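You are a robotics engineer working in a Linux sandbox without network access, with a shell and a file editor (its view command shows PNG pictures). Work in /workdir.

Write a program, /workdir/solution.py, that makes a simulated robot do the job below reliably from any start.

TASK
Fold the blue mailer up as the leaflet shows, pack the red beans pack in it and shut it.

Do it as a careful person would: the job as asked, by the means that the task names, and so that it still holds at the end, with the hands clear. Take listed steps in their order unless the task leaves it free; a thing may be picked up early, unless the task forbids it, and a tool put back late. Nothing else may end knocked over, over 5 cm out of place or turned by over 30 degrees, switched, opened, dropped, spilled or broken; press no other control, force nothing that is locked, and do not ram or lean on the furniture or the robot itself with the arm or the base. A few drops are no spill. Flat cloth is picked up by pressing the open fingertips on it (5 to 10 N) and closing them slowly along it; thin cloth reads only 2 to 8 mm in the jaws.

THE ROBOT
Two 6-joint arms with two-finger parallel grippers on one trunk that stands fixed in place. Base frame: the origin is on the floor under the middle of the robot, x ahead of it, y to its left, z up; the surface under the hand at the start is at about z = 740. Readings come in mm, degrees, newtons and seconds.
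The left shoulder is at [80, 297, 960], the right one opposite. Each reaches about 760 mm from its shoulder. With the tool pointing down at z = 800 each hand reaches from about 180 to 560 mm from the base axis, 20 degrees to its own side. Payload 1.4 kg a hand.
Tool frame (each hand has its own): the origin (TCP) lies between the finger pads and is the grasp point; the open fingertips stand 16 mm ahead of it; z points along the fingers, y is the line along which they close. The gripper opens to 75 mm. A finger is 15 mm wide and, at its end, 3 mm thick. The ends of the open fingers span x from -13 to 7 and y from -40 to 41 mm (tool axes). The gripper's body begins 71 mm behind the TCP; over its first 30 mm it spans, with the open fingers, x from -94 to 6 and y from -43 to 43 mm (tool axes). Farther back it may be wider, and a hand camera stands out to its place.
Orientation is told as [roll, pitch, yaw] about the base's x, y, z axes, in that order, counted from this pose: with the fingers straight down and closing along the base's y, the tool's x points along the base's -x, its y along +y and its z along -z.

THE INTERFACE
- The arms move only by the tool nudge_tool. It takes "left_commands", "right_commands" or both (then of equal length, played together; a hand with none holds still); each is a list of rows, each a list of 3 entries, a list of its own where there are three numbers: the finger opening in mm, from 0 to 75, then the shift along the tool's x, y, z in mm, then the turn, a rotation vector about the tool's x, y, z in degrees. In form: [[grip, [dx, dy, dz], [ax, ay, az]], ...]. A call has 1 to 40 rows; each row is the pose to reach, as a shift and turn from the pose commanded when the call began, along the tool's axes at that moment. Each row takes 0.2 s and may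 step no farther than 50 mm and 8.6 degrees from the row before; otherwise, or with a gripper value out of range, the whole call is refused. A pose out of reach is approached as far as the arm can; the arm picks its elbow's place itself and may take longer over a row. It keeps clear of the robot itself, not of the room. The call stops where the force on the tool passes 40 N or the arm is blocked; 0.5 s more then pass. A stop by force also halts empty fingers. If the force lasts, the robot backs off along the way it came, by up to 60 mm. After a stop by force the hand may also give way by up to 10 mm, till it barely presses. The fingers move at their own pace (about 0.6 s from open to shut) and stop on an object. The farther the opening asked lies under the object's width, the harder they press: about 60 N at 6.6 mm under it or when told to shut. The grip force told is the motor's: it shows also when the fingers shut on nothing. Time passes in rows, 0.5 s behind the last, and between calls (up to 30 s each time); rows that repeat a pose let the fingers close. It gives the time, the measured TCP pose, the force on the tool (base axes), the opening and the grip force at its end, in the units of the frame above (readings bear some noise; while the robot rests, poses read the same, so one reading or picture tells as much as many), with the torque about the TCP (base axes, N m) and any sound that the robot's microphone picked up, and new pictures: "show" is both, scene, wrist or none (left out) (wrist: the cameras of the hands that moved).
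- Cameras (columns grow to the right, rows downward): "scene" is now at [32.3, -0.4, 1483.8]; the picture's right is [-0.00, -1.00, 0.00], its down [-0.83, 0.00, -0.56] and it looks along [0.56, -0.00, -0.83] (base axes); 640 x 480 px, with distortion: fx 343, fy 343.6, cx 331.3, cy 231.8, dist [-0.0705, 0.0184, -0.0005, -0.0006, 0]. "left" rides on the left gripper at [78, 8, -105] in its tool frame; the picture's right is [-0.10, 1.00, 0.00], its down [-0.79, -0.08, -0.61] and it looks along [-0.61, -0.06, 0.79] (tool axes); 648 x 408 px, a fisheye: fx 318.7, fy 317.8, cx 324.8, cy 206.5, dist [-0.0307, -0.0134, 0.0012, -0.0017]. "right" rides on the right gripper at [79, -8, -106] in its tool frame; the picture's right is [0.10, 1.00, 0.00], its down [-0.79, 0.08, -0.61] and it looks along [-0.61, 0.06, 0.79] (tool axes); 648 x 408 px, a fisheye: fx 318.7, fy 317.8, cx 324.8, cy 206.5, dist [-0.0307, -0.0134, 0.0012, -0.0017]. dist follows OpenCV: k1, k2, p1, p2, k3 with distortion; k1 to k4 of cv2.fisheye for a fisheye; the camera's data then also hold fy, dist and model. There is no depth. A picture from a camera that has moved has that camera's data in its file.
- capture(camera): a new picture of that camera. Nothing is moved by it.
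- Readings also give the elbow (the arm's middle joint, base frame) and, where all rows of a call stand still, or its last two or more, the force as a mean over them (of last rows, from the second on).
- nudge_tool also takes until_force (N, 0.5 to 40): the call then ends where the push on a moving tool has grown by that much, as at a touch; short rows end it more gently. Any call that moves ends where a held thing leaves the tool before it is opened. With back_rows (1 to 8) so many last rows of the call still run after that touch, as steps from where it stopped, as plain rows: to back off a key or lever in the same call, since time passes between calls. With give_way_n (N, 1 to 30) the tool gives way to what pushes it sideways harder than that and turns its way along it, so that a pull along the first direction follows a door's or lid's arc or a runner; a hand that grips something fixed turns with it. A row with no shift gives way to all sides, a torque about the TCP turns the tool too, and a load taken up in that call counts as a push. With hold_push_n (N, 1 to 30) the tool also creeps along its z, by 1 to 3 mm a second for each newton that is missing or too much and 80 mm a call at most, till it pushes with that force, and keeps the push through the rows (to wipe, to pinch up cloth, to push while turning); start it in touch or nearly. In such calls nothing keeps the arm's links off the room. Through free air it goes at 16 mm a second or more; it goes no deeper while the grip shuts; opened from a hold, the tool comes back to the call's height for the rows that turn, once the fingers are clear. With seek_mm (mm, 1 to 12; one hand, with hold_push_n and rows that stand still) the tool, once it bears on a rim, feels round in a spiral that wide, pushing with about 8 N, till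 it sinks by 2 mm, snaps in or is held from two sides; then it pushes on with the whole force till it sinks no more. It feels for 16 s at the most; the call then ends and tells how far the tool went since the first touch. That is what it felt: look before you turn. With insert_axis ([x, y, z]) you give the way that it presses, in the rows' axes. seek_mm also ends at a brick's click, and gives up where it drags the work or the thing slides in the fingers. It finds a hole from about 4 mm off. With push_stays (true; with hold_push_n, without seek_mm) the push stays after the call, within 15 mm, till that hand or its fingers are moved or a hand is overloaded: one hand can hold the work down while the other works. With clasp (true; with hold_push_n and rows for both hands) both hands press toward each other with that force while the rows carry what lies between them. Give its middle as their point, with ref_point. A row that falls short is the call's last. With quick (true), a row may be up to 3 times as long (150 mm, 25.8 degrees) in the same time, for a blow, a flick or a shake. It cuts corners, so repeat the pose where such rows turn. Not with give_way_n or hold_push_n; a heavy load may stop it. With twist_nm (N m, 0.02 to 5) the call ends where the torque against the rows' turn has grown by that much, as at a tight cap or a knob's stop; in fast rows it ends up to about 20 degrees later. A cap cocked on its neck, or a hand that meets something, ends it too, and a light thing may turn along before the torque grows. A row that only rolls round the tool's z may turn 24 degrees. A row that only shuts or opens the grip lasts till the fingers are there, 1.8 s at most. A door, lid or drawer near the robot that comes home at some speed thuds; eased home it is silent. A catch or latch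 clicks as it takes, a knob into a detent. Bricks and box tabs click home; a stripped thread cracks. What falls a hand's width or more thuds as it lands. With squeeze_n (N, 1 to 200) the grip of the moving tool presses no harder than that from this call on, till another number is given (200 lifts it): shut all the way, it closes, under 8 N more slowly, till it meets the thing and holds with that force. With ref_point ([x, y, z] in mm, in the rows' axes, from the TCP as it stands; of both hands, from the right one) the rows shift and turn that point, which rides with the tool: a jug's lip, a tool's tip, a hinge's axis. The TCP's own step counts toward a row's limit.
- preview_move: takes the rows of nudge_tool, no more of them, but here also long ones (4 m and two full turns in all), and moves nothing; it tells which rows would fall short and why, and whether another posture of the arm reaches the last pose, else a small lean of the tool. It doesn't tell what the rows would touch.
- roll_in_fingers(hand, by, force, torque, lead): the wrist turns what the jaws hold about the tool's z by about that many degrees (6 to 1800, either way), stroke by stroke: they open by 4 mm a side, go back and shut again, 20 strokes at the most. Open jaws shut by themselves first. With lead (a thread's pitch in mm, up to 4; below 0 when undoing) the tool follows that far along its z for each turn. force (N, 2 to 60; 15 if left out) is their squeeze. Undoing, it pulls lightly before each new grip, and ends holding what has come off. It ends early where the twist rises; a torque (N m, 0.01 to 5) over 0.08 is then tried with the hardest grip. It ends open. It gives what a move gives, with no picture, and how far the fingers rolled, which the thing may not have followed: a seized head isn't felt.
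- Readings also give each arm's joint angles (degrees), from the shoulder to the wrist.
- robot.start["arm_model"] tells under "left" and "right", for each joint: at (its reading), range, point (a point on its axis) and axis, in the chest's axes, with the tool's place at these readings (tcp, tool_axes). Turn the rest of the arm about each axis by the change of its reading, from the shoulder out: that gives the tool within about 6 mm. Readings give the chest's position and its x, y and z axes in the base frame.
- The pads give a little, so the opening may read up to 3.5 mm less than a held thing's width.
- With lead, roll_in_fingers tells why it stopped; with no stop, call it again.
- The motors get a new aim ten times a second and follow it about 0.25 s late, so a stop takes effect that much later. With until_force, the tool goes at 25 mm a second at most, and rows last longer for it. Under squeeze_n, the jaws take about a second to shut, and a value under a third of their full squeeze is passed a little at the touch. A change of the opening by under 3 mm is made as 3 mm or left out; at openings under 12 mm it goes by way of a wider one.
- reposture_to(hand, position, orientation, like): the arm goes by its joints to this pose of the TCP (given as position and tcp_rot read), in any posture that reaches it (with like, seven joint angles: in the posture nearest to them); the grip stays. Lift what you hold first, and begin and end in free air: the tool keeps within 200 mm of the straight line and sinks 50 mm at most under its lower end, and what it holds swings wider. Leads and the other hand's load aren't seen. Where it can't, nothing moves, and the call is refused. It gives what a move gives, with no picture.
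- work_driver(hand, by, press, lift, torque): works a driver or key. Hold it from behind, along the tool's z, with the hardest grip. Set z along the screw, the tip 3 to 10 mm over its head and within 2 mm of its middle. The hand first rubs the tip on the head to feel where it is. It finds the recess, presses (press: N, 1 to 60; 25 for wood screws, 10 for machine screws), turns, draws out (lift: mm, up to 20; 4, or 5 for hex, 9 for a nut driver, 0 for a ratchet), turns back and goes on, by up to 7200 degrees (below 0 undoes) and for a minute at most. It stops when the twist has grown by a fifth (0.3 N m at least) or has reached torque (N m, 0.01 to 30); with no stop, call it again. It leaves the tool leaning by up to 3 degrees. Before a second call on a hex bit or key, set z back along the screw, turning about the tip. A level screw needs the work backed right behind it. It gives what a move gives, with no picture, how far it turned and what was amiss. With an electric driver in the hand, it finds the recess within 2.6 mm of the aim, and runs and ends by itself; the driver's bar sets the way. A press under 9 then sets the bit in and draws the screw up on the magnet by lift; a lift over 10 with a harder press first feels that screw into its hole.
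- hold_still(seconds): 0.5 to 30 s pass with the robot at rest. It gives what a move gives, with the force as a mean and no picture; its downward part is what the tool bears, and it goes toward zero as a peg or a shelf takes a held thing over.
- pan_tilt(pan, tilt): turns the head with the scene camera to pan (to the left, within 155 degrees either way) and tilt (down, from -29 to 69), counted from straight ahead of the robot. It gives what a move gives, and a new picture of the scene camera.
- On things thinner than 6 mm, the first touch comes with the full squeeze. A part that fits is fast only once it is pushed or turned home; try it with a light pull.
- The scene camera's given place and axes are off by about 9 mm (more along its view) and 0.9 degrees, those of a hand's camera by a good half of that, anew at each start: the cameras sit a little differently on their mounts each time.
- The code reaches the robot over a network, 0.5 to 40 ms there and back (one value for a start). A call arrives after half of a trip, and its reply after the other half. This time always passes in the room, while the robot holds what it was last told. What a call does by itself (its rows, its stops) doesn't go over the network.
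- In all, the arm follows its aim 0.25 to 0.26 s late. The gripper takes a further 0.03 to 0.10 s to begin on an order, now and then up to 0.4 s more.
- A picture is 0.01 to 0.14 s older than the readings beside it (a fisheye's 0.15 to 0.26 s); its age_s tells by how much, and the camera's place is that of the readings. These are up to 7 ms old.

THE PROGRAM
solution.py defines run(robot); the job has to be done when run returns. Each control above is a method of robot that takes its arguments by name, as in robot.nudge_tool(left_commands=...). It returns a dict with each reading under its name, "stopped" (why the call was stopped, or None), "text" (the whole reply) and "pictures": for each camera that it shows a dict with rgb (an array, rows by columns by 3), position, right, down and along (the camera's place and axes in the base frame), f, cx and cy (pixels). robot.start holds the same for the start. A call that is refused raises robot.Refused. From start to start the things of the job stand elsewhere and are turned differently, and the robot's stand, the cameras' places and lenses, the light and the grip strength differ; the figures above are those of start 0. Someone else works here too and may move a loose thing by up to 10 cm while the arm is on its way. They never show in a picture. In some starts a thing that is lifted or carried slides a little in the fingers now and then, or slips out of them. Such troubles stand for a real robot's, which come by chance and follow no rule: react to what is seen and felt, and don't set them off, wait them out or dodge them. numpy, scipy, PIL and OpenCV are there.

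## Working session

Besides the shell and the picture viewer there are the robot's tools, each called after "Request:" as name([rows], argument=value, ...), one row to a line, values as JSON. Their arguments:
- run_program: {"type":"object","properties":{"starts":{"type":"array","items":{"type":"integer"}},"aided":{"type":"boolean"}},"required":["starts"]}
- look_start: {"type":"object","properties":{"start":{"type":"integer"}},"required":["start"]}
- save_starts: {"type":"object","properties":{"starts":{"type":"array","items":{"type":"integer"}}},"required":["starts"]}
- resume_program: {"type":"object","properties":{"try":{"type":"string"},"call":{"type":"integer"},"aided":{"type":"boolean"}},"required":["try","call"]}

Start 0 reads:
clock: 0.0
left_position: [303.4, 253.7, 951.5]
left_tcp_rot: [0.3, -0.3, -0.1]
left_ft_force: [-0.6, -0.9, -0.1]
left_ft_torque: [0.01, 0.02, 0.0]
left_opening: 75.0
left_finger_force: 0.2
left_joint angles: [9.4, 4.3, 0.0, 106.6, 68.9, 90.3, 9.3]
left_elbow: [99.0, 293.0, 1223.1]
right_position: [305.3, -380.3, 949.5]
right_tcp_rot: [-0.3, 0.7, -0.2]
right_ft_force: [0.6, 0.8, 0.3]
right_ft_torque: [-0.03, 0.02, 0.01]
right_opening: 75.0
right_finger_force: 0.2
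right_joint angles: [-15.3, 7.1, 0.0, 104.1, 69.4, 90.5, -15.1]
right_elbow: [110.9, -313.9, 1221.9]
chest position: [0.1, 0.0, 959.8]
chest axes: [[1.0, 0.0, 0.0], [0.0, 1.0, 0.0], [0.0, 0.0, 1.0]]
head pan, tilt: [-0.2, 56.0]
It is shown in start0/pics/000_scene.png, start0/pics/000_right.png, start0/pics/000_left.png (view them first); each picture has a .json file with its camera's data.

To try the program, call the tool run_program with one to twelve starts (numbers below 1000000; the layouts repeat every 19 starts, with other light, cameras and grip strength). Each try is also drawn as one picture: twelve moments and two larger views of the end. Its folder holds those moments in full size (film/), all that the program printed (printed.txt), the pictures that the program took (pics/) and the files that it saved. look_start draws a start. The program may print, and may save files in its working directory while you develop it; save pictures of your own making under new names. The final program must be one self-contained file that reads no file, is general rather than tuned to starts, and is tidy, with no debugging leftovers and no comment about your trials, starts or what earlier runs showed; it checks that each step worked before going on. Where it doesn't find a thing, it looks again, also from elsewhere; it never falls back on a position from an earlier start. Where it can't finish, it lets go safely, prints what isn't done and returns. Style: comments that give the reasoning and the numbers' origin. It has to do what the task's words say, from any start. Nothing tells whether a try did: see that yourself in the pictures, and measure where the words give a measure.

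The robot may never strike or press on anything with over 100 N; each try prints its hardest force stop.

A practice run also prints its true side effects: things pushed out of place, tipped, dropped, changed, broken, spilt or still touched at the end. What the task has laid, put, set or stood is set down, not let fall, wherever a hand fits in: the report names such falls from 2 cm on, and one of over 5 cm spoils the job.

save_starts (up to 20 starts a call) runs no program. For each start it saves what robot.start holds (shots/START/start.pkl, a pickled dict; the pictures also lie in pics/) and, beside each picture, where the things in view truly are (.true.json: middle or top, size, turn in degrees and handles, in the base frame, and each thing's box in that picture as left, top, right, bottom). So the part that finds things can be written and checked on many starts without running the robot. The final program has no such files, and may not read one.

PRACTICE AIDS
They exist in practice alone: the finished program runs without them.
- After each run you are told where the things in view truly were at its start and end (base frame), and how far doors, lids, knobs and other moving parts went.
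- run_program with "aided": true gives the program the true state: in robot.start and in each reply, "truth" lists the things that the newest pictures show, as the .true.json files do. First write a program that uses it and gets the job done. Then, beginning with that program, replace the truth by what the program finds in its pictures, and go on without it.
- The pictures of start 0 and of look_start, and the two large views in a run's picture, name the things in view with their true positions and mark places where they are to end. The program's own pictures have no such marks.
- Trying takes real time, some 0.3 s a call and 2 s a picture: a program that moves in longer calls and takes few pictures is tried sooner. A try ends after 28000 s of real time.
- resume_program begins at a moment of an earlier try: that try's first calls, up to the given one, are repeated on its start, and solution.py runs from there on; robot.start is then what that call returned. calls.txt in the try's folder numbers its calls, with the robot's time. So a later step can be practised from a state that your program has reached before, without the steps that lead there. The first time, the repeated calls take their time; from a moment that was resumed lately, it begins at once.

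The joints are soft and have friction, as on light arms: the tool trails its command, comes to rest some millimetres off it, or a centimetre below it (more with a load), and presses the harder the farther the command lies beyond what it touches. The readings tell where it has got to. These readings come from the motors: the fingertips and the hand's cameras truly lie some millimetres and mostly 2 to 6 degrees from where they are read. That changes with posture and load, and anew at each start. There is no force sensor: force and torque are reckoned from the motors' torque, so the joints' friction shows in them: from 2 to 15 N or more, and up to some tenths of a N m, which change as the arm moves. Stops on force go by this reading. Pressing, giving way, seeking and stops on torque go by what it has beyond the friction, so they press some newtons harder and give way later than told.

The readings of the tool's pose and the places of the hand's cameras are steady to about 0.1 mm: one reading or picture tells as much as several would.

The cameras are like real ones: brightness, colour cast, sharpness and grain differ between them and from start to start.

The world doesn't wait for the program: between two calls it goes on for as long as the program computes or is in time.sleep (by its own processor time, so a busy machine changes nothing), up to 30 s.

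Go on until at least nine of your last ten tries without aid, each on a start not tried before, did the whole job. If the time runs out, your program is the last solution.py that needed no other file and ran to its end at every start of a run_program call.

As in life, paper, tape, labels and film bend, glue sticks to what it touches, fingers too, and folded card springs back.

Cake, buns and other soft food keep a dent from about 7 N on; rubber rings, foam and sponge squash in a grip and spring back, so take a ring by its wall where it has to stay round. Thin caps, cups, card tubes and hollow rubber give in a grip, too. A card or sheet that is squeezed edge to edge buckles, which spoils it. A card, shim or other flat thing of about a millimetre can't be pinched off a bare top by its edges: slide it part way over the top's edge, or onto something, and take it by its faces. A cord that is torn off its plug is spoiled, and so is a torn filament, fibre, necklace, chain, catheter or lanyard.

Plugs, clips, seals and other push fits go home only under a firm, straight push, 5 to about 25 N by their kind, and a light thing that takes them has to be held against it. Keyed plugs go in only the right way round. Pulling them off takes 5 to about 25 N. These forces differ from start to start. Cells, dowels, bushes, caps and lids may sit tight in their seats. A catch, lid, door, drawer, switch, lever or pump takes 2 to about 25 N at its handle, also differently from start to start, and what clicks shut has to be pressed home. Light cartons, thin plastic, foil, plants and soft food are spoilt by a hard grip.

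```bash
cd /workdir; ls -laR . | head -50; cat start0/pics/*.json; nproc; free -g; python3 -V
```

```text
.:
total 16
drwxr-xr-x  4 agent agent 4096 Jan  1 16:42 .
drwxr-xr-x 22 root  root  4096 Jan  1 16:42 ..
drwxr-xr-x  2 agent agent 4096 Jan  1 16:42 pics
drwxr-xr-x  3 agent agent 4096 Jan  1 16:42 start0

./pics:
total 8
drwxr-xr-x 2 agent agent 4096 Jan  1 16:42 .
drwxr-xr-x 4 agent agent 4096 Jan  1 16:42 ..

./start0:
total 12
drwxr-xr-x 3 agent agent 4096 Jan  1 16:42 .
drwxr-xr-x 4 agent agent 4096 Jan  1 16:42 ..
drwxr-xr-x 2 agent agent 4096 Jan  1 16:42 pics

./start0/pics:
total 1196
drwxr-xr-x 2 agent agent   4096 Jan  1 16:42 .
drwxr-xr-x 3 agent agent   4096 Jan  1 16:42 ..
-rw-r--r-- 1 agent agent    275 Jan  1  1970 000_left.json
-rw-r--r-- 1 agent agent 347789 Jan  1  1970 000_left.png
-rw-r--r-- 1 agent agent    275 Jan  1  1970 000_right.json
-rw-r--r-- 1 agent agent 345664 Jan  1  1970 000_right.png
-rw-r--r-- 1 agent agent    271 Jan  1  1970 000_scene.json
-rw-r--r-- 1 agent agent 504365 Jan  1  1970 000_scene.png
{"position": [223.3, 261.1, 1055.9], "right": [0.0992, 0.9951, 0.0062], "down": [0.7839, -0.0819, 0.6155], "along": [0.6129, -0.0562, -0.7881], "f": 318.7, "cx": 324.8, "cy": 206.5, "fy": 317.8, "dist": [-0.0307, -0.0134, 0.0012, -0.0017], "model": "fisheye", "age_s": 0.249}{"position": [227.2, -387.0, 1055.9], "right": [-0.0939, 0.9956, -0.003], "down": [0.7949, 0.0768, 0.6019], "along": [0.5994, 0.0541, -0.7986], "f": 318.7, "cx": 324.8, "cy": 206.5, "fy": 317.8, "dist": [-0.0307, -0.0134, 0.0012, -0.0017], "model": "fisheye", "age_s": 0.244}{"position": [32.3, -0.4, 1483.8], "right": [-0.004, -1.0, 0.0], "down": [-0.8288, 0.0033, -0.5595], "along": [0.5595, -0.0022, -0.8288], "f": 343.0, "cx": 331.3, "cy": 231.8, "fy": 343.6, "dist":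 [-0.0705, 0.0184, -0.0005, -0.0006, 0], "model": "radial", "age_s": 0.038}2
               total        used        free      shared  buff/cache   available
Mem:               3           0           3           0           0           3
Swap:              0           0           0
Python 3.13.15
```

View /workdir/start0/pics/000_scene.png

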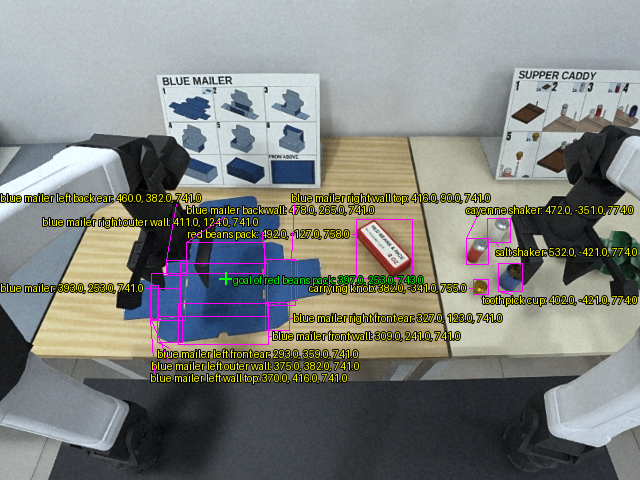

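View /workdir/start0/pics/000_right.png

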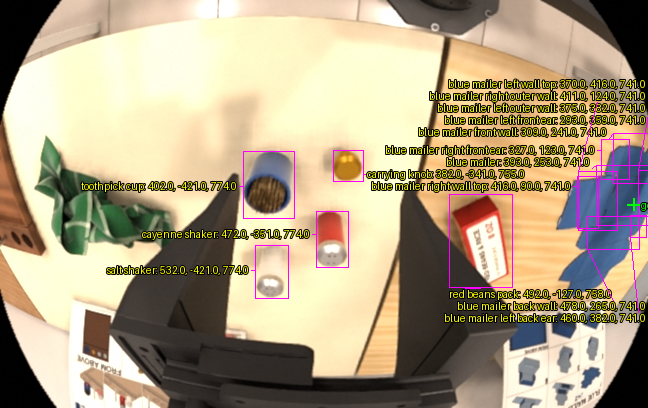

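View /workdir/start0/pics/000_left.png

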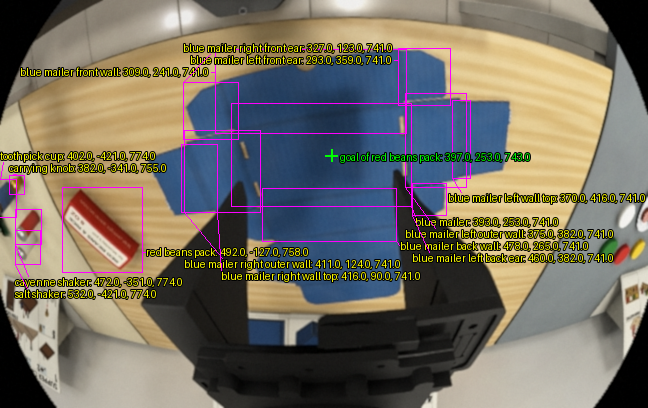

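Request:
save_starts(starts=[0,1,2,3,4,5,6,7,8,9,10,11,12,13,14,15,16,17,18])

```text
shots/0: start.pkl, pics/000_scene.true.json, pics/000_right.true.json, pics/000_left.true.json
shots/1: start.pkl, pics/000_scene.true.json, pics/000_right.true.json, pics/000_left.true.json
shots/2: start.pkl, pics/000_scene.true.json, pics/000_right.true.json, pics/000_left.true.json
shots/3: start.pkl, pics/000_scene.true.json, pics/000_right.true.json, pics/000_left.true.json
shots/4: start.pkl, pics/000_scene.true.json, pics/000_right.true.json, pics/000_left.true.json
shots/5: start.pkl, pics/000_scene.true.json, pics/000_right.true.json, pics/000_left.true.json
shots/6: start.pkl, pics/000_scene.true.json, pics/000_right.true.json, pics/000_left.true.json
shots/7: start.pkl, pics/000_scene.true.json, pics/000_right.true.json, pics/000_left.true.json
shots/8: start.pkl, pics/000_scene.true.json, pics/000_right.true.json, pics/000_left.true.json
shots/9: start.pkl, pics/000_scene.true.json, pics/000_right.true.json, pics/000_left.true.json
shots/10: start.pkl, pics/000_scene.true.json, pics/000_right.true.json, pics/000_left.true.json
shots/11: start.pkl, pics/000_scene.true.json, pics/000_right.true.json, pics/000_left.true.json
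shots/12: start.pkl, pics/000_scene.true.json, pics/000_right.true.json, pics/000_left.true.json
shots/13: start.pkl, pics/000_scene.true.json, pics/000_right.true.json, pics/000_left.true.json
shots/14: start.pkl, pics/000_scene.true.json, pics/000_right.true.json, pics/000_left.true.json
shots/15: start.pkl, pics/000_scene.true.json, pics/000_right.true.json, pics/000_left.true.json
shots/16: start.pkl, pics/000_scene.true.json, pics/000_right.true.json, pics/000_left.true.json
shots/17: start.pkl, pics/000_scene.true.json, pics/000_right.true.json, pics/000_left.true.json
shots/18: start.pkl, pics/000_scene.true.json, pics/000_right.true.json, pics/000_left.true.json
```

```bash
cd /workdir; ls -la shots/0 shots/0/pics; cat shots/0/pics/000_scene.true.json | python3 -m json.tool --compact | head -c 6000; echo; python3 -c "
import pickle
d=pickle.load(open('shots/0/start.pkl','rb'))
for k,v in d.items():
    if k=='pictures':
        for c,p in v.items(): print(c,{kk:(vv if kk!='rgb' else vv.shape) for kk,vv in p.items()})
    else: print(k,':',v)
"; pip list 2>/dev/null
```

```text
shots/0:
total 2468
drwxr-xr-x  3 agent agent    4096 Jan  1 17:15 .
drwxr-xr-x 21 agent agent    4096 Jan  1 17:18 ..
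drwxr-xr-x  2 agent agent    4096 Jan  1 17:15 pics
-rw-r--r--  1 agent agent 2512890 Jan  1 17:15 start.pkl

shots/0/pics:
total 1180
drwxr-xr-x 2 agent agent   4096 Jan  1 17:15 .
drwxr-xr-x 3 agent agent   4096 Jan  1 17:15 ..
-rw-r--r-- 1 agent agent    275 Jan  1  1970 000_left.json
-rw-r--r-- 1 agent agent 328059 Jan  1  1970 000_left.png
-rw-r--r-- 1 agent agent   3215 Jan  1  1970 000_left.true.json
-rw-r--r-- 1 agent agent    275 Jan  1  1970 000_right.json
-rw-r--r-- 1 agent agent 332338 Jan  1  1970 000_right.png
-rw-r--r-- 1 agent agent   3229 Jan  1  1970 000_right.true.json
-rw-r--r-- 1 agent agent    271 Jan  1  1970 000_scene.json
-rw-r--r-- 1 agent agent 505589 Jan  1  1970 000_scene.png
-rw-r--r-- 1 agent agent   3229 Jan  1  1970 000_scene.true.json
{"time_s":0.0,"things":[{"name":"blue mailer","centre":[393.0,253.0,741.0],"size":[196.0,108.0,3.0],"yaw":-82.0,"tilt":0,"foot_top_z":[740.0,743.0],"box":[180,263,267,316]},{"name":"red beans pack","centre":[492.0,-127.0,758.0],"size":[145.0,56.0,36.0],"yaw":-146.0,"tilt":0,"foot_top_z":[740.0,776.0],"box":[356,219,412,278]},{"name":"blue mailer inside","top":[397.0,253.0,743.0],"size":[152.0,81.0],"yaw":-82.0},{"name":"carrying knob","centre":[382.0,-341.0,755.0],"size":[30.0,30.0,31.0],"yaw":-90.0,"tilt":0,"foot_top_z":[740.0,771.0],"box":[473,279,488,294]},{"name":"toothpick cup","centre":[402.0,-421.0,774.0],"size":[48.0,48.0,68.0],"yaw":-90.0,"tilt":0,"foot_top_z":[740.0,808.0],"box":[498,263,522,291]},{"name":"blue mailer front wall","centre":[309.0,241.0,741.0],"moves":"turns","axis":[-0.14,0.99,0.0],"pivot":[340.0,245.0,741.0],"now":0.0,"shut_open":[90.0,0.0],"box":[178,303,268,344]},{"name":"blue mailer left front ear","centre":[293.0,359.0,741.0],"handles":[[294.0,377.0,741.0]],"moves":"turns","axis":[0.99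,0.14,0.0],"pivot":[294.0,335.0,741.0],"now":-0.0,"shut_open":[90.0,0.0],"box":[157,316,182,342]},{"name":"cayenne shaker","centre":[472.0,-351.0,774.0],"size":[34.0,34.0,68.0],"yaw":-90.0,"tilt":0,"foot_top_z":[740.0,808.0],"box":[466,238,488,264]},{"name":"blue mailer right front ear","centre":[327.0,123.0,741.0],"handles":[[333.0,106.0,741.0]],"moves":"turns","axis":[-0.99,-0.14,0.0],"pivot":[321.0,147.0,741.0],"now":-0.0,"shut_open":[90.0,0.0],"box":[265,302,289,330]},{"name":"blue mailer left outer wall","centre":[375.0,382.0,741.0],"moves":"turns","axis":[0.99,0.14,0.0],"pivot":[379.0,350.0,741.0],"now":-0.0,"shut_open":[90.0,0.0],"box":[151,273,185,320]},{"name":"blue mailer right outer wall","centre":[411.0,124.0,741.0],"moves":"turns","axis":[-0.99,-0.14,0.0],"pivot":[407.0,155.0,741.0],"now":-0.0,"shut_open":[90.0,0.0],"box":[265,259,295,305]},{"name":"blue mailer back wall","centre":[478.0,265.0,741.0],"moves":"turns","axis":[0.14,-0.99,0.0],"pivot":[447.0,260.0,741.0],"now":-0.0,"shut_open":[90.0,0.0],"box":[186,242,264,273]},{"name":"blue mailer left wall top","centre":[370.0,416.0,741.0],"moves":"turns","axis":[0.99,0.14,0.0],"pivot":[370.0,413.0,741.0],"now":0.0,"shut_open":[90.0,0.0],"box":[150,285,158,319]},{"name":"blue mailer right wall top","centre":[416.0,90.0,741.0],"moves":"turns","axis":[-0.99,-0.14,0.0],"pivot":[416.0,93.0,741.0],"now":0.0,"shut_open":[90.0,0.0],"box":[291,260,297,300]},{"name":"salt shaker","centre":[532.0,-421.0,774.0],"size":[34.0,34.0,68.0],"yaw":-90.0,"tilt":0,"foot_top_z":[740.0,808.0],"box":[487,218,510,242]},{"name":"blue mailer left back ear","centre":[460.0,382.0,741.0],"handles":[[453.0,400.0,741.0]],"moves":"turns","axis":[0.99,0.14,0.0],"pivot":[465.0,359.0,741.0],"now":0.0,"shut_open":[90.0,0.0],"box":[166,260,187,275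]}]}

stopped : None
text : clock: 0.0
left_position: [303.4, 253.7, 951.5]
left_tcp_rot: [0.3, -0.3, -0.1]
left_ft_force: [-0.6, -0.9, -0.1]
left_ft_torque: [0.01, 0.02, 0.0]
left_opening: 75.0
left_finger_force: 0.2
left_joint angles: [9.4, 4.3, 0.0, 106.6, 68.9, 90.3, 9.3]
left_elbow: [99.0, 293.0, 1223.1]
right_position: [305.3, -380.3, 949.5]
right_tcp_rot: [-0.3, 0.7, -0.2]
right_ft_force: [0.6, 0.8, 0.3]
right_ft_torque: [-0.03, 0.02, 0.01]
right_opening: 75.0
right_finger_force: 0.2
right_joint angles: [-15.3, 7.1, 0.0, 104.1, 69.4, 90.5, -15.1]
right_elbow: [110.9, -313.9, 1221.9]
chest position: [0.1, 0.0, 959.8]
chest axes: [[1.0, 0.0, 0.0], [0.0, 1.0, 0.0], [0.0, 0.0, 1.0]]
head pan, tilt: [-0.2, 56.0]
clock : 0.0
left_position : [303.4, 253.7, 951.5]
left_tcp_rot : [0.3, -0.3, -0.1]
left_ft_force : [-0.6, -0.9, -0.1]
left_ft_torque : [0.01, 0.02, 0.0]
left_opening : 75.0
left_finger_force : 0.2
left_joint angles : [9.4, 4.3, 0.0, 106.6, 68.9, 90.3, 9.3]
left_elbow : [99.0, 293.0, 1223.1]
right_position : [305.3, -380.3, 949.5]
right_tcp_rot : [-0.3, 0.7, -0.2]
right_ft_force : [0.6, 0.8, 0.3]
right_ft_torque : [-0.03, 0.02, 0.01]
right_opening : 75.0
right_finger_force : 0.2
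right_joint angles : [-15.3, 7.1, 0.0, 104.1, 69.4, 90.5, -15.1]
right_elbow : [110.9, -313.9, 1221.9]
chest position : [0.1, 0.0, 959.8]
chest axes : [[1.0, 0.0, 0.0], [0.0, 1.0, 0.0], [0.0, 0.0, 1.0]]
head pan, tilt : [-0.2, 56.0]
scene {'position': array([ 3.2300e+01, -4.0000e-01,  1.4838e+03]), 'right': array([-0.004, -1.   ,  0.   ]), 'down': array([-0.8288,  0.0033, -0.5595]), 'along': array([ 0.5595, -0.0022, -0.8288]), 'f': 343.0, 'cx': 331.3, 'cy': 231.8, 'fy': 343.6, 'dist': array([-0.0705,  0.0184, -0.0005, -0.0006,  0.    ]), 'model': 'radial', 'age_s': 0.038, 'rgb': (480, 640, 3)}
right {'position': array([ 227.2, -387. , 1055.9]), 'right': array([-0.0939,  0.9956, -0.003 ]), 'down': array([0.7949, 0.0768, 0.6019]), 'along': array([ 0.5994,  0.0541, -0.7986]), 'f': 318.7, 'cx': 324.8, 'cy': 206.5, 'fy': 317.8, 'dist': array([-0.0307, -0.0134,  0.0012, -0.0017]), 'model': 'fisheye', 'age_s': 0.244, 'rgb': (408, 648, 3)}
left {'position': array([ 223.3,  261.1, 1055.9]), 'right': array([0.0992, 0.9951, 0.0062]), 'down': array([ 0.7839, -0.0819,  0.6155]), 'along': array([ 0.6129, -0.0562, -0.7881]), 'f': 318.7, 'cx': 324.8, 'cy': 206.5, 'fy': 317.8, 'dist': array([-0.0307, -0.0134,  0.0012, -0.0017]), 'model': 'fisheye', 'age_s': 0.249, 'rgb': (408, 648, 3)}
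arm_model : {'left': {'at': [9.36, 4.31, 0.0, 106.59, 68.87, 90.33, 9.26], 'range': [[-148.0, 173.0], [-88.0, 118.0], [0.0, 0.0], [2.0, 175.0], [-88.0, 88.0], [2.0, 178.0], [-118.0, 118.0]], 'point': [[60.0, 300.0, -40.9], [79.7, 296.7, 0.0], [79.7, 296.7, 0.0], [99.3, 293.5, 263.3], [346.3, 252.8, 231.9], [385.5, 246.3, 158.0], [346.7, 252.9, 122.6]], 'axis': [[0.0, 0.0, -1.0], [0.1627, 0.9867, 0.0], [0.0, 0.0, 0.0], [0.1627, 0.9867, 0.0], [0.1627, 0.9867, 0.0], [0.9867, -0.1627, 0.0039], [-0.0047, -0.0051, 1.0]], 'slides': [False, False, False, False, False, False, False], 'tcp': [303.3, 253.7, -8.6], 'tool_axes': [[-1.0, 0.0017, -0.0047], [0.0017, 1.0, 0.0051], [0.0047, 0.0051, -1.0]]}, 'right': {'at': [-15.3, 7.14, 0.0, 104.08, 69.4, 90.48, -15.09], 'range': [[-148.0, 173.0], [-88.0, 118.0], [0.0, 0.0], [2.0, 175.0], [-88.0, 88.0], [2.0, 178.0], [-118.0, 118.0]], 'point': [[60.0, -300.0, -40.9], [79.3, -305.3, 0.0], [79.3, -305.3, 0.0], [110.9, -313.9, 262.0], [352.2, -379.9, 229.2], [389.5, -390.1, 154.8], [351.0, -379.9, 119.9]], 'axis': [[0.0, 0.0, 1.0], [0.2639, 0.9646, 0.0], [0.0, 0.0, 0.0], [0.2639, 0.9646, 0.0], [0.2639, 0.9646, 0.0], [-0.9645, 0.2638, 0.0108], [-0.0127, -0.0052, -0.9999]], 'slides': [False, False, False, False, False, False, False], 'tcp': [305.3, -380.4, -10.5], 'tool_axes': [[-0.9999, 0.0036, 0.0126], [0.0036, 1.0, -0.0053], [-0.0127, -0.0052, -0.9999]]}}
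```

View /workdir/shots/0/pics/000_scene.png

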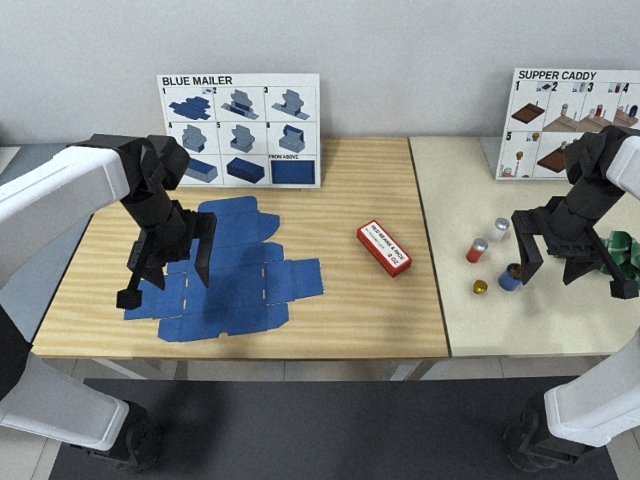

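```bash
cd /workdir; mkdir -p dev; python3 -c "
from PIL import Image, ImageDraw
for part,(a,b) in enumerate([(0,9),(9,19)]):
    n=b-a
    W=Image.new('RGB',(640*3,330*((n+2)//3)))
    for i,s in enumerate(range(a,b)):
        im=Image.open(f'shots/{s}/pics/000_scene.png').crop((0,50,640,380))
        ImageDraw.Draw(im).text((5,5),str(s),fill=(255,0,0))
        W.paste(im,(640*(i%3),330*(i//3)))
    W.save(f'dev/all{part}.png')
import json
for s in range(19):
    T={}
    for c in ['scene','left','right']:
        for t in json.load(open(f'shots/{s}/pics/000_{c}.true.json'))['things']: T[t['name']]=t
    m=T['blue mailer']; p=T['red beans pack']; i=T['blue mailer inside']
    print(s,m['centre'],m['size'],m['yaw'],'|',i['top'],i['size'],'|',p['centre'],p['size'],p['yaw'], [k for k in T if 'mailer' not in k and 'beans' not in k])
"
```

```text
0 [393.0, 253.0, 741.0] [196.0, 108.0, 3.0] -82.0 | [397.0, 253.0, 743.0] [152.0, 81.0] | [492.0, -127.0, 758.0] [145.0, 56.0, 36.0] -146.0 ['carrying knob', 'toothpick cup', 'cayenne shaker', 'salt shaker']
1 [235.0, 17.0, 741.0] [196.0, 108.0, 3.0] -95.0 | [239.0, 17.0, 743.0] [152.0, 81.0] | [430.0, -180.0, 758.0] [145.0, 56.0, 36.0] -151.0 []
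2 [304.0, 165.0, 741.0] [196.0, 108.0, 3.0] -78.0 | [308.0, 166.0, 743.0] [152.0, 81.0] | [460.0, -93.0, 758.0] [145.0, 56.0, 36.0] -95.0 ['toothpick cup', 'carrying knob', 'cayenne shaker', 'salt shaker']
3 [418.0, 151.0, 741.0] [196.0, 108.0, 3.0] -91.0 | [422.0, 151.0, 743.0] [152.0, 81.0] | [624.0, -118.0, 758.0] [145.0, 56.0, 36.0] -4.0 ['toothpick cup', 'carrying knob', 'cayenne shaker', 'salt shaker']
4 [366.0, 226.0, 741.0] [196.0, 108.0, 3.0] -106.0 | [370.0, 225.0, 743.0] [152.0, 81.0] | [355.0, -133.0, 758.0] [145.0, 56.0, 36.0] 52.0 []
5 [416.0, 208.0, 741.0] [196.0, 108.0, 3.0] -59.0 | [419.0, 210.0, 743.0] [152.0, 81.0] | [451.0, -107.0, 758.0] [145.0, 56.0, 36.0] 145.0 ['toothpick cup', 'carrying knob', 'cayenne shaker', 'salt shaker']
6 [401.0, 187.0, 741.0] [196.0, 108.0, 3.0] -60.0 | [404.0, 189.0, 743.0] [152.0, 81.0] | [488.0, -203.0, 758.0] [145.0, 56.0, 36.0] -96.0 ['carrying knob', 'toothpick cup', 'cayenne shaker']
7 [409.0, 271.0, 741.0] [196.0, 108.0, 3.0] -75.0 | [413.0, 272.0, 743.0] [152.0, 81.0] | [489.0, -102.0, 758.0] [145.0, 56.0, 36.0] 51.0 ['toothpick cup', 'carrying knob', 'cayenne shaker', 'salt shaker']
8 [355.0, 300.0, 741.0] [196.0, 108.0, 3.0] -72.0 | [358.0, 302.0, 743.0] [152.0, 81.0] | [558.0, -67.0, 758.0] [145.0, 56.0, 36.0] -8.0 ['toothpick cup', 'carrying knob', 'cayenne shaker', 'salt shaker']
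9 [250.0, 99.0, 741.0] [196.0, 108.0, 3.0] -86.0 | [254.0, 99.0, 743.0] [152.0, 81.0] | [463.0, -103.0, 758.0] [145.0, 56.0, 36.0] 135.0 ['toothpick cup', 'carrying knob', 'cayenne shaker', 'salt shaker']
10 [285.0, 150.0, 741.0] [196.0, 108.0, 3.0] -83.0 | [289.0, 151.0, 743.0] [152.0, 81.0] | [431.0, -176.0, 758.0] [145.0, 56.0, 36.0] 60.0 []
11 [293.0, 136.0, 741.0] [196.0, 108.0, 3.0] -80.0 | [297.0, 136.0, 743.0] [152.0, 81.0] | [453.0, -151.0, 758.0] [145.0, 56.0, 36.0] -135.0 ['toothpick cup', 'cayenne shaker', 'carrying knob', 'salt shaker']
12 [370.0, 148.0, 741.0] [196.0, 108.0, 3.0] -117.0 | [373.0, 146.0, 743.0] [152.0, 81.0] | [538.0, -183.0, 758.0] [145.0, 56.0, 36.0] -120.0 ['toothpick cup', 'carrying knob', 'cayenne shaker']
13 [281.0, 134.0, 741.0] [196.0, 108.0, 3.0] -85.0 | [285.0, 135.0, 743.0] [152.0, 81.0] | [411.0, -143.0, 758.0] [145.0, 56.0, 36.0] 114.0 []
14 [374.0, 299.0, 741.0] [196.0, 108.0, 3.0] -60.0 | [378.0, 301.0, 743.0] [152.0, 81.0] | [482.0, -130.0, 758.0] [145.0, 56.0, 36.0] 19.0 ['toothpick cup', 'carrying knob', 'cayenne shaker', 'salt shaker']
15 [471.0, 140.0, 741.0] [196.0, 108.0, 3.0] -74.0 | [475.0, 141.0, 743.0] [152.0, 81.0] | [515.0, -162.0, 758.0] [145.0, 56.0, 36.0] -169.0 ['toothpick cup', 'carrying knob', 'cayenne shaker']
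16 [404.0, 290.0, 741.0] [196.0, 108.0, 3.0] -116.0 | [408.0, 288.0, 743.0] [152.0, 81.0] | [386.0, -95.0, 758.0] [145.0, 56.0, 36.0] 2.0 []
17 [364.0, 163.0, 741.0] [196.0, 108.0, 3.0] -99.0 | [368.0, 162.0, 743.0] [152.0, 81.0] | [421.0, -106.0, 758.0] [145.0, 56.0, 36.0] -126.0 ['toothpick cup', 'carrying knob', 'cayenne shaker', 'salt shaker']
18 [321.0, 96.0, 741.0] [196.0, 108.0, 3.0] -74.0 | [325.0, 97.0, 743.0] [152.0, 81.0] | [412.0, -306.0, 758.0] [145.0, 56.0, 36.0] -111.0 ['carrying knob', 'toothpick cup', 'cayenne shaker']
```

View /workdir/dev/all0.png

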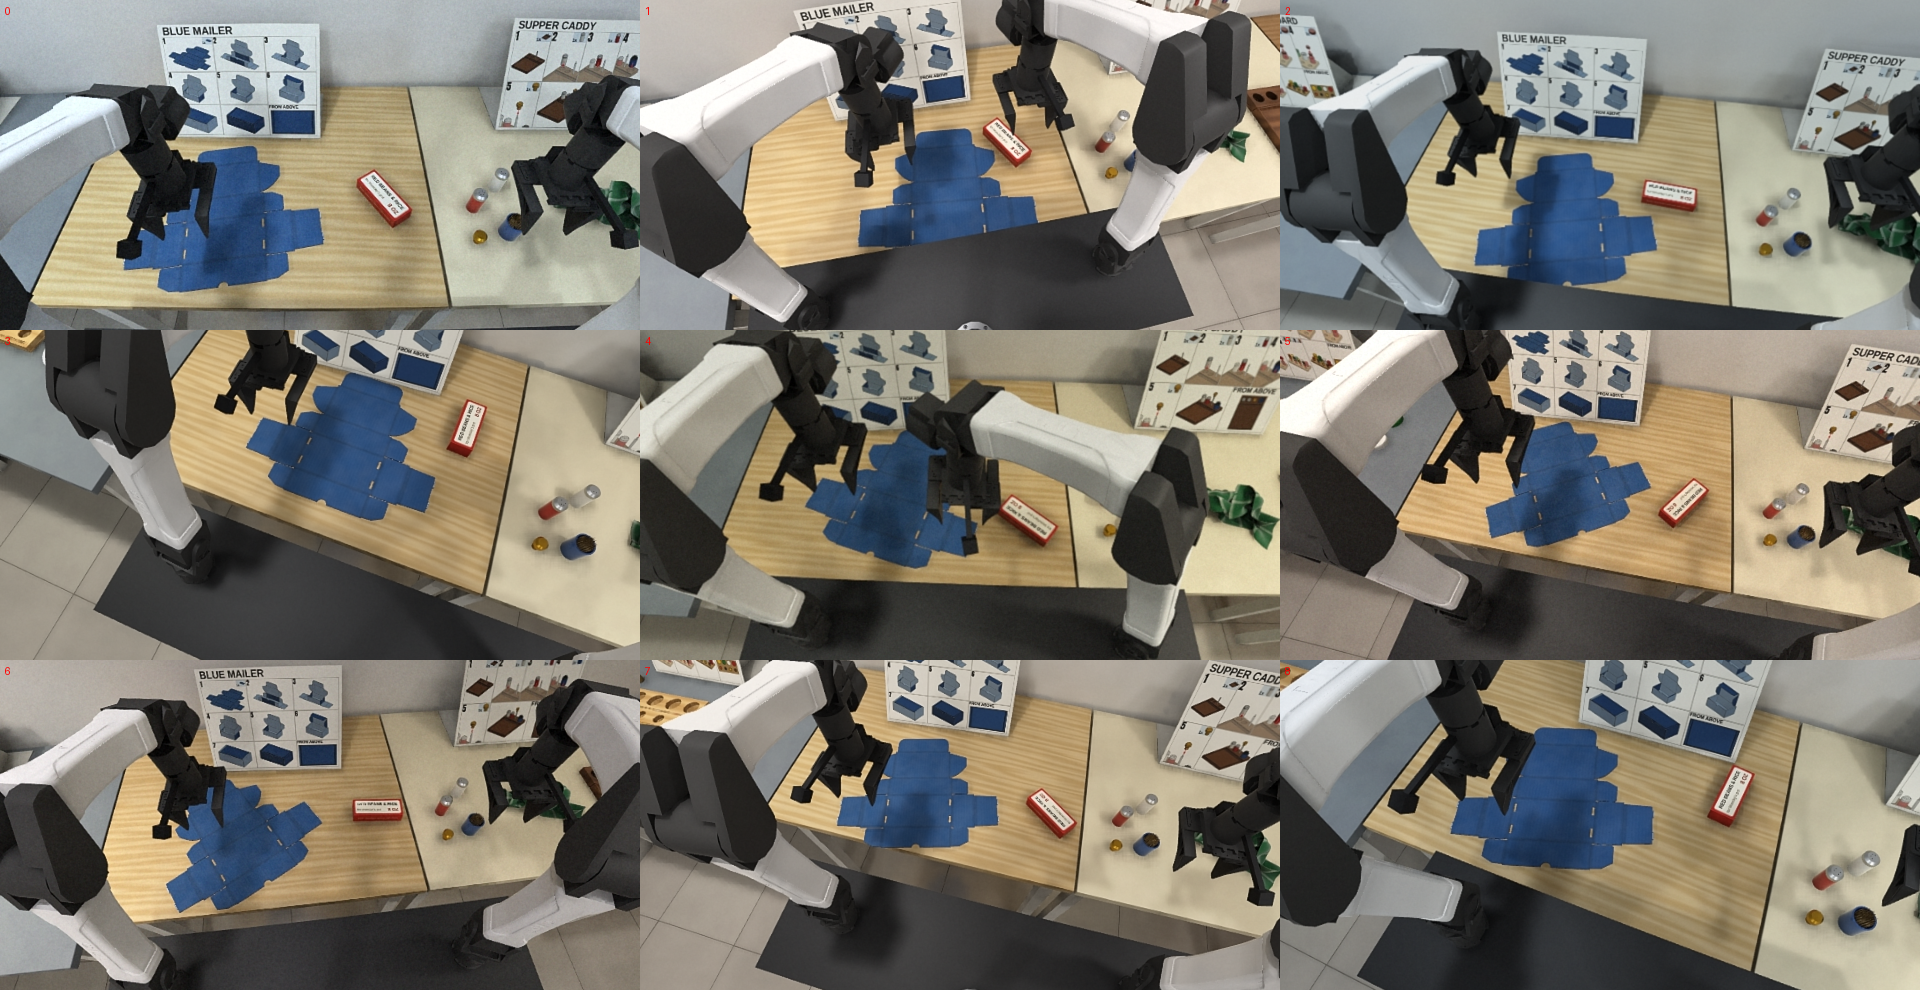

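View /workdir/dev/all1.png

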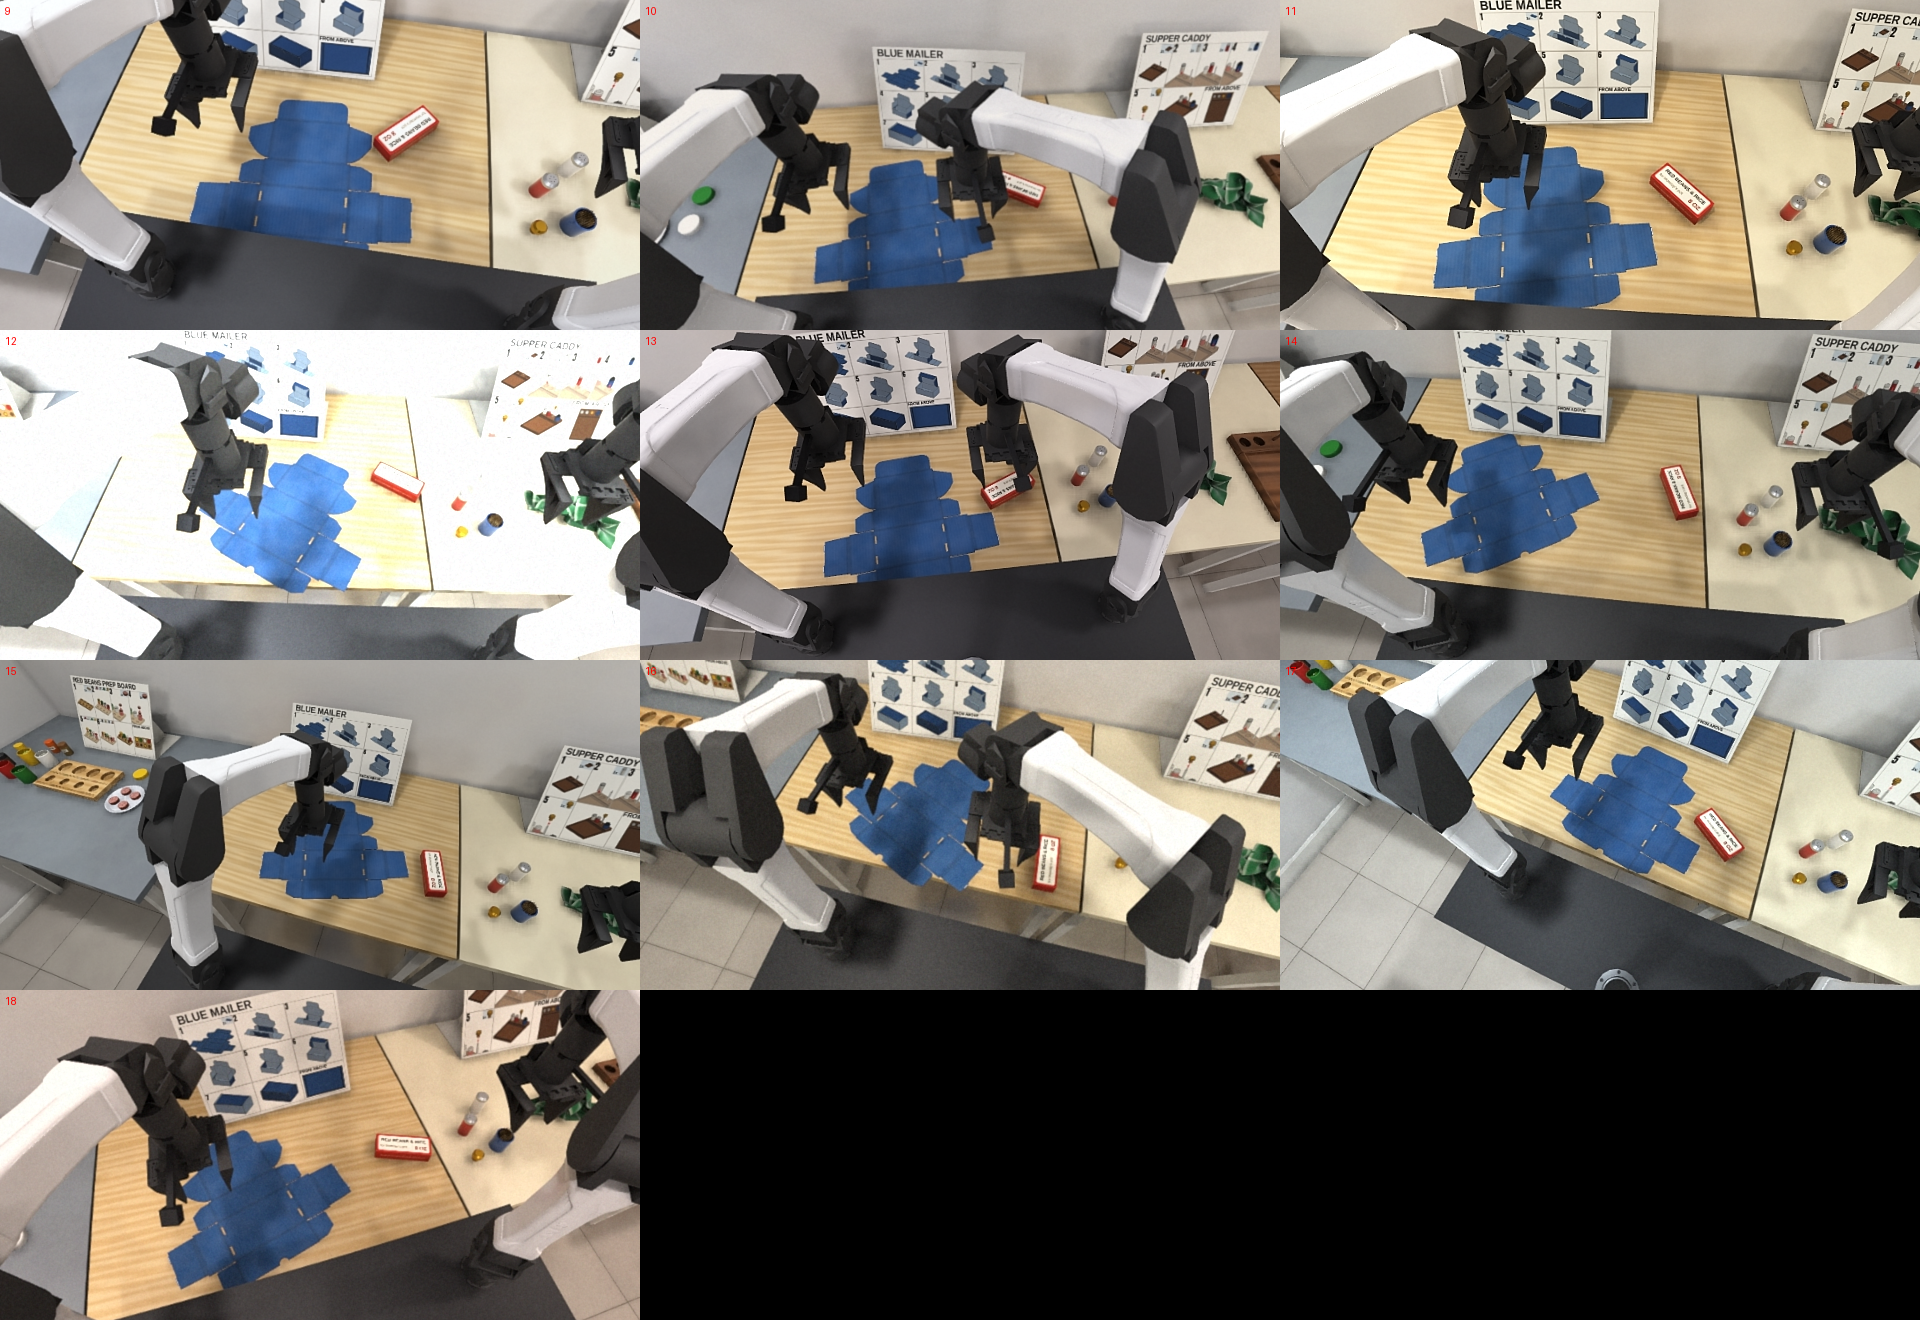

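```bash
cd /workdir; python3 -c "
import json, numpy as np
from collections import defaultdict
D=defaultdict(list)
for s in range(19):
    T={}
    for c in ['scene','left','right']:
        for t in json.load(open(f'shots/{s}/pics/000_{c}.true.json'))['things']: T[t['name']]=t
    m=T['blue mailer']; a=np.radians(m['yaw']+90); R=np.array([[np.cos(a),-np.sin(a),0],[np.sin(a),np.cos(a),0],[0,0,1]])
    c=np.array(m['centre'])
    for k,t in T.items():
        if 'pivot' in t:
            D[k].append(np.r_[R.T@(t['centre']-c),R.T@(t['pivot']-c),R.T@t['axis'],t['shut_open'], R.T@(t['handles'][0]-c) if 'handles' in t else [0,0,0]])
np.set_printoptions(suppress=True,precision=1,linewidth=200)
for k,v in D.items(): print(k,len(v),np.mean(v,0))
import pickle
for s in range(19):
    d=pickle.load(open(f'shots/{s}/start.pkl','rb'))
    print(s,d['left_position'],d['right_position'],d['chest position'],d['head pan, tilt'],d['pictures']['scene']['position'],d['pictures']['scene']['f'],d['pictures']['left']['f'], d['arm_model']['left']['point'][0])
"
python3 -c "
from PIL import Image
im=Image.open('/workdir/shots/0/pics/000_scene.png').crop((150,65,330,195)).resize((1260,910),Image.LANCZOS); im.save('/workdir/dev/leaf.png')"
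```

```text
blue mailer front wall 17 [-85.2  -0.2   0.  -54.1  -0.2   0.   -0.    1.    0.   90.    0.    0.    0.    0. ]
blue mailer left front ear 18 [-83.9 118.6   0.  -86.3  94.7   0.    1.    0.    0.   90.    0.  -80.2 136.8   0. ]
blue mailer right front ear 12 [ -84.  -118.9    0.   -86.3  -94.9    0.    -1.    -0.     0.    90.     0.   -80.2 -137.     0. ]
blue mailer left outer wall 19 [  0.2 130.    0.    0.1  98.2   0.    1.    0.    0.   90.    0.    0.    0.    0. ]
blue mailer right outer wall 14 [  -0.2 -130.     0.    -0.1  -98.4    0.    -1.    -0.     0.    90.     0.     0.     0.     0. ]
blue mailer back wall 19 [85.6 -0.1  0.  54.1 -0.2  0.   0.  -1.   0.  90.   0.   0.   0.   0. ]
blue mailer left wall top 19 [  0.1 164.8   0.   -0.  161.2   0.    1.    0.    0.   90.    0.    0.    0.    0. ]
blue mailer right wall top 8 [   0.1 -164.8    0.     0.1 -161.3    0.    -1.    -0.     0.    90.     0.     0.     0.     0. ]
blue mailer left back ear 18 [ 84.1 118.7   0.   86.3  94.7   0.    1.    0.    0.   90.    0.   80.3 136.8   0. ]
blue mailer right back ear 6 [  83.9 -118.9    0.    85.8  -94.9    0.    -1.     0.     0.    90.     0.    80.1 -136.9    0. ]
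blue mailer right lid wing 3 [ 169.7 -109.8    0.   167.9  -86.6    0.    -1.    -0.     0.    90.     0.   180.  -132.8    0. ]
blue mailer left lid wing 10 [170.  109.9   0.  168.   86.9   0.    1.    0.    0.   90.    0.  180.3 132.9   0. ]
blue mailer left inner wall 17 [  0.1 199.    0.    0.1 168.1   0.    1.    0.    0.   90.    0.    0.1 222.3   0. ]
blue mailer right inner wall 6 [  -0.1 -199.     0.    -0.2 -168.     0.    -1.     0.     0.    90.     0.    -0.4 -222.4    0. ]
blue mailer lid 9 [169.5  -0.5   0.  116.9  -0.3   0.    0.   -1.    0.   90.    0.    0.    0.    0. ]
0 [303.4, 253.7, 951.5] [305.3, -380.3, 949.5] [0.1, 0.0, 959.8] [-0.2, 56.0] [  32.3   -0.4 1483.8] 343.0 318.7 [60.0, 300.0, -40.9]
1 [315.0, 106.9, 952.2] [346.1, -189.0, 952.0] [-0.1, -0.1, 960.0] [-9.8, 66.2] [  17.4  -11.  1471.1] 285.0 318.7 [60.0, 300.0, -40.9]
2 [354.5, 315.8, 951.1] [300.2, -400.0, 997.7] [-0.1, -0.1, 959.9] [7.2, 57.8] [  29.4    9.5 1481.4] 308.3 318.7 [60.0, 300.0, -40.9]
3 [353.7, 273.8, 951.6] [359.7, -471.7, 951.1] [-0.1, -0.1, 959.8] [21.9, 68.4] [  10.7   22.8 1468.6] 343.6 318.7 [60.0, 300.0, -40.9]
4 [297.9, 260.7, 997.0] [270.0, 3.5, 952.2] [0.1, 0.1, 960.1] [2.0, 64.6] [  22.9    2.4 1468.5] 318.1 318.7 [60.0, 300.0, -40.9]
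5 [280.4, 276.6, 1020.8] [300.6, -396.9, 947.9] [-0.0, 0.0, 960.0] [10.6, 63.2] [  21.5   12.7 1474.6] 295.5 318.7 [60.0, 300.0, -40.9]
6 [374.7, 227.8, 951.8] [293.6, -418.4, 985.3] [0.0, -0.0, 960.1] [-7.6, 61.9] [  23.9   -9.3 1476. ] 289.5 318.7 [60.0, 300.0, -40.9]
7 [283.8, 331.8, 974.9] [308.9, -373.9, 949.3] [0.1, -0.1, 959.8] [14.4, 64.0] [  19.4   16.8 1473.5] 297.4 318.7 [60.0, 300.0, -40.9]
8 [229.5, 321.7, 996.4] [314.6, -354.1, 949.1] [0.0, -0.2, 960.0] [21.6, 64.3] [  16.5   24.7 1473.3] 359.7 318.7 [60.0, 300.0, -40.9]
9 [315.5, 236.4, 951.9] [286.4, -430.6, 950.9] [0.1, -0.0, 959.9] [8.6, 66.3] [  17.5    9.6 1470.9] 366.6 318.7 [60.0, 300.0, -40.9]
10 [298.9, 255.1, 980.4] [269.8, -30.3, 952.6] [-0.1, 0.1, 959.9] [-4.6, 58.4] [  28.8   -5.9 1480.5] 288.5 318.7 [60.0, 300.0, -40.9]
11 [287.3, 167.7, 981.7] [363.6, -467.3, 951.9] [-0.1, -0.1, 960.0] [3.5, 57.9] [  29.7    4.7 1481.2] 364.6 318.7 [60.0, 300.0, -40.9]
12 [284.7, 175.8, 1004.4] [286.7, -429.9, 1009.7] [0.1, 0.0, 960.0] [1.6, 60.9] [  25.8    2.  1477.3] 302.6 318.7 [60.0, 300.0, -40.9]
13 [327.5, 219.1, 993.9] [320.1, -91.8, 952.4] [0.0, -0.1, 959.9] [-6.4, 65.8] [  18.5   -7.2 1471.4] 290.6 318.7 [60.0, 300.0, -40.9]
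14 [293.2, 401.8, 951.5] [313.8, -359.8, 949.7] [0.0, 0.1, 960.0] [4.9, 61.2] [  25.1    6.1 1476.9] 315.0 318.7 [60.0, 300.0, -40.9]
15 [357.6, 169.1, 953.4] [283.0, -434.6, 977.4] [0.1, 0.2, 960.1] [15.8, 53.2] [  32.5   22.2 1487.7] 273.2 318.7 [60.0, 300.0, -40.9]
16 [323.9, 345.6, 951.3] [270.6, 28.1, 974.4] [-0.1, 0.1, 960.1] [13.2, 62.4] [  22.    16.  1475.5] 305.4 318.7 [60.0, 300.0, -40.9]
17 [288.6, 269.8, 1022.0] [296.8, -408.6, 948.4] [0.0, -0.2, 959.8] [23.3, 66.7] [  12.8   25.3 1469.5] 287.8 318.7 [60.0, 300.0, -40.9]
18 [301.2, 144.5, 995.3] [262.6, -467.6, 1003.4] [-0.0, -0.1, 960.2] [-16.7, 62.1] [  21.2  -20.2 1475.8] 313.3 318.7 [60.0, 300.0, -40.9]
```

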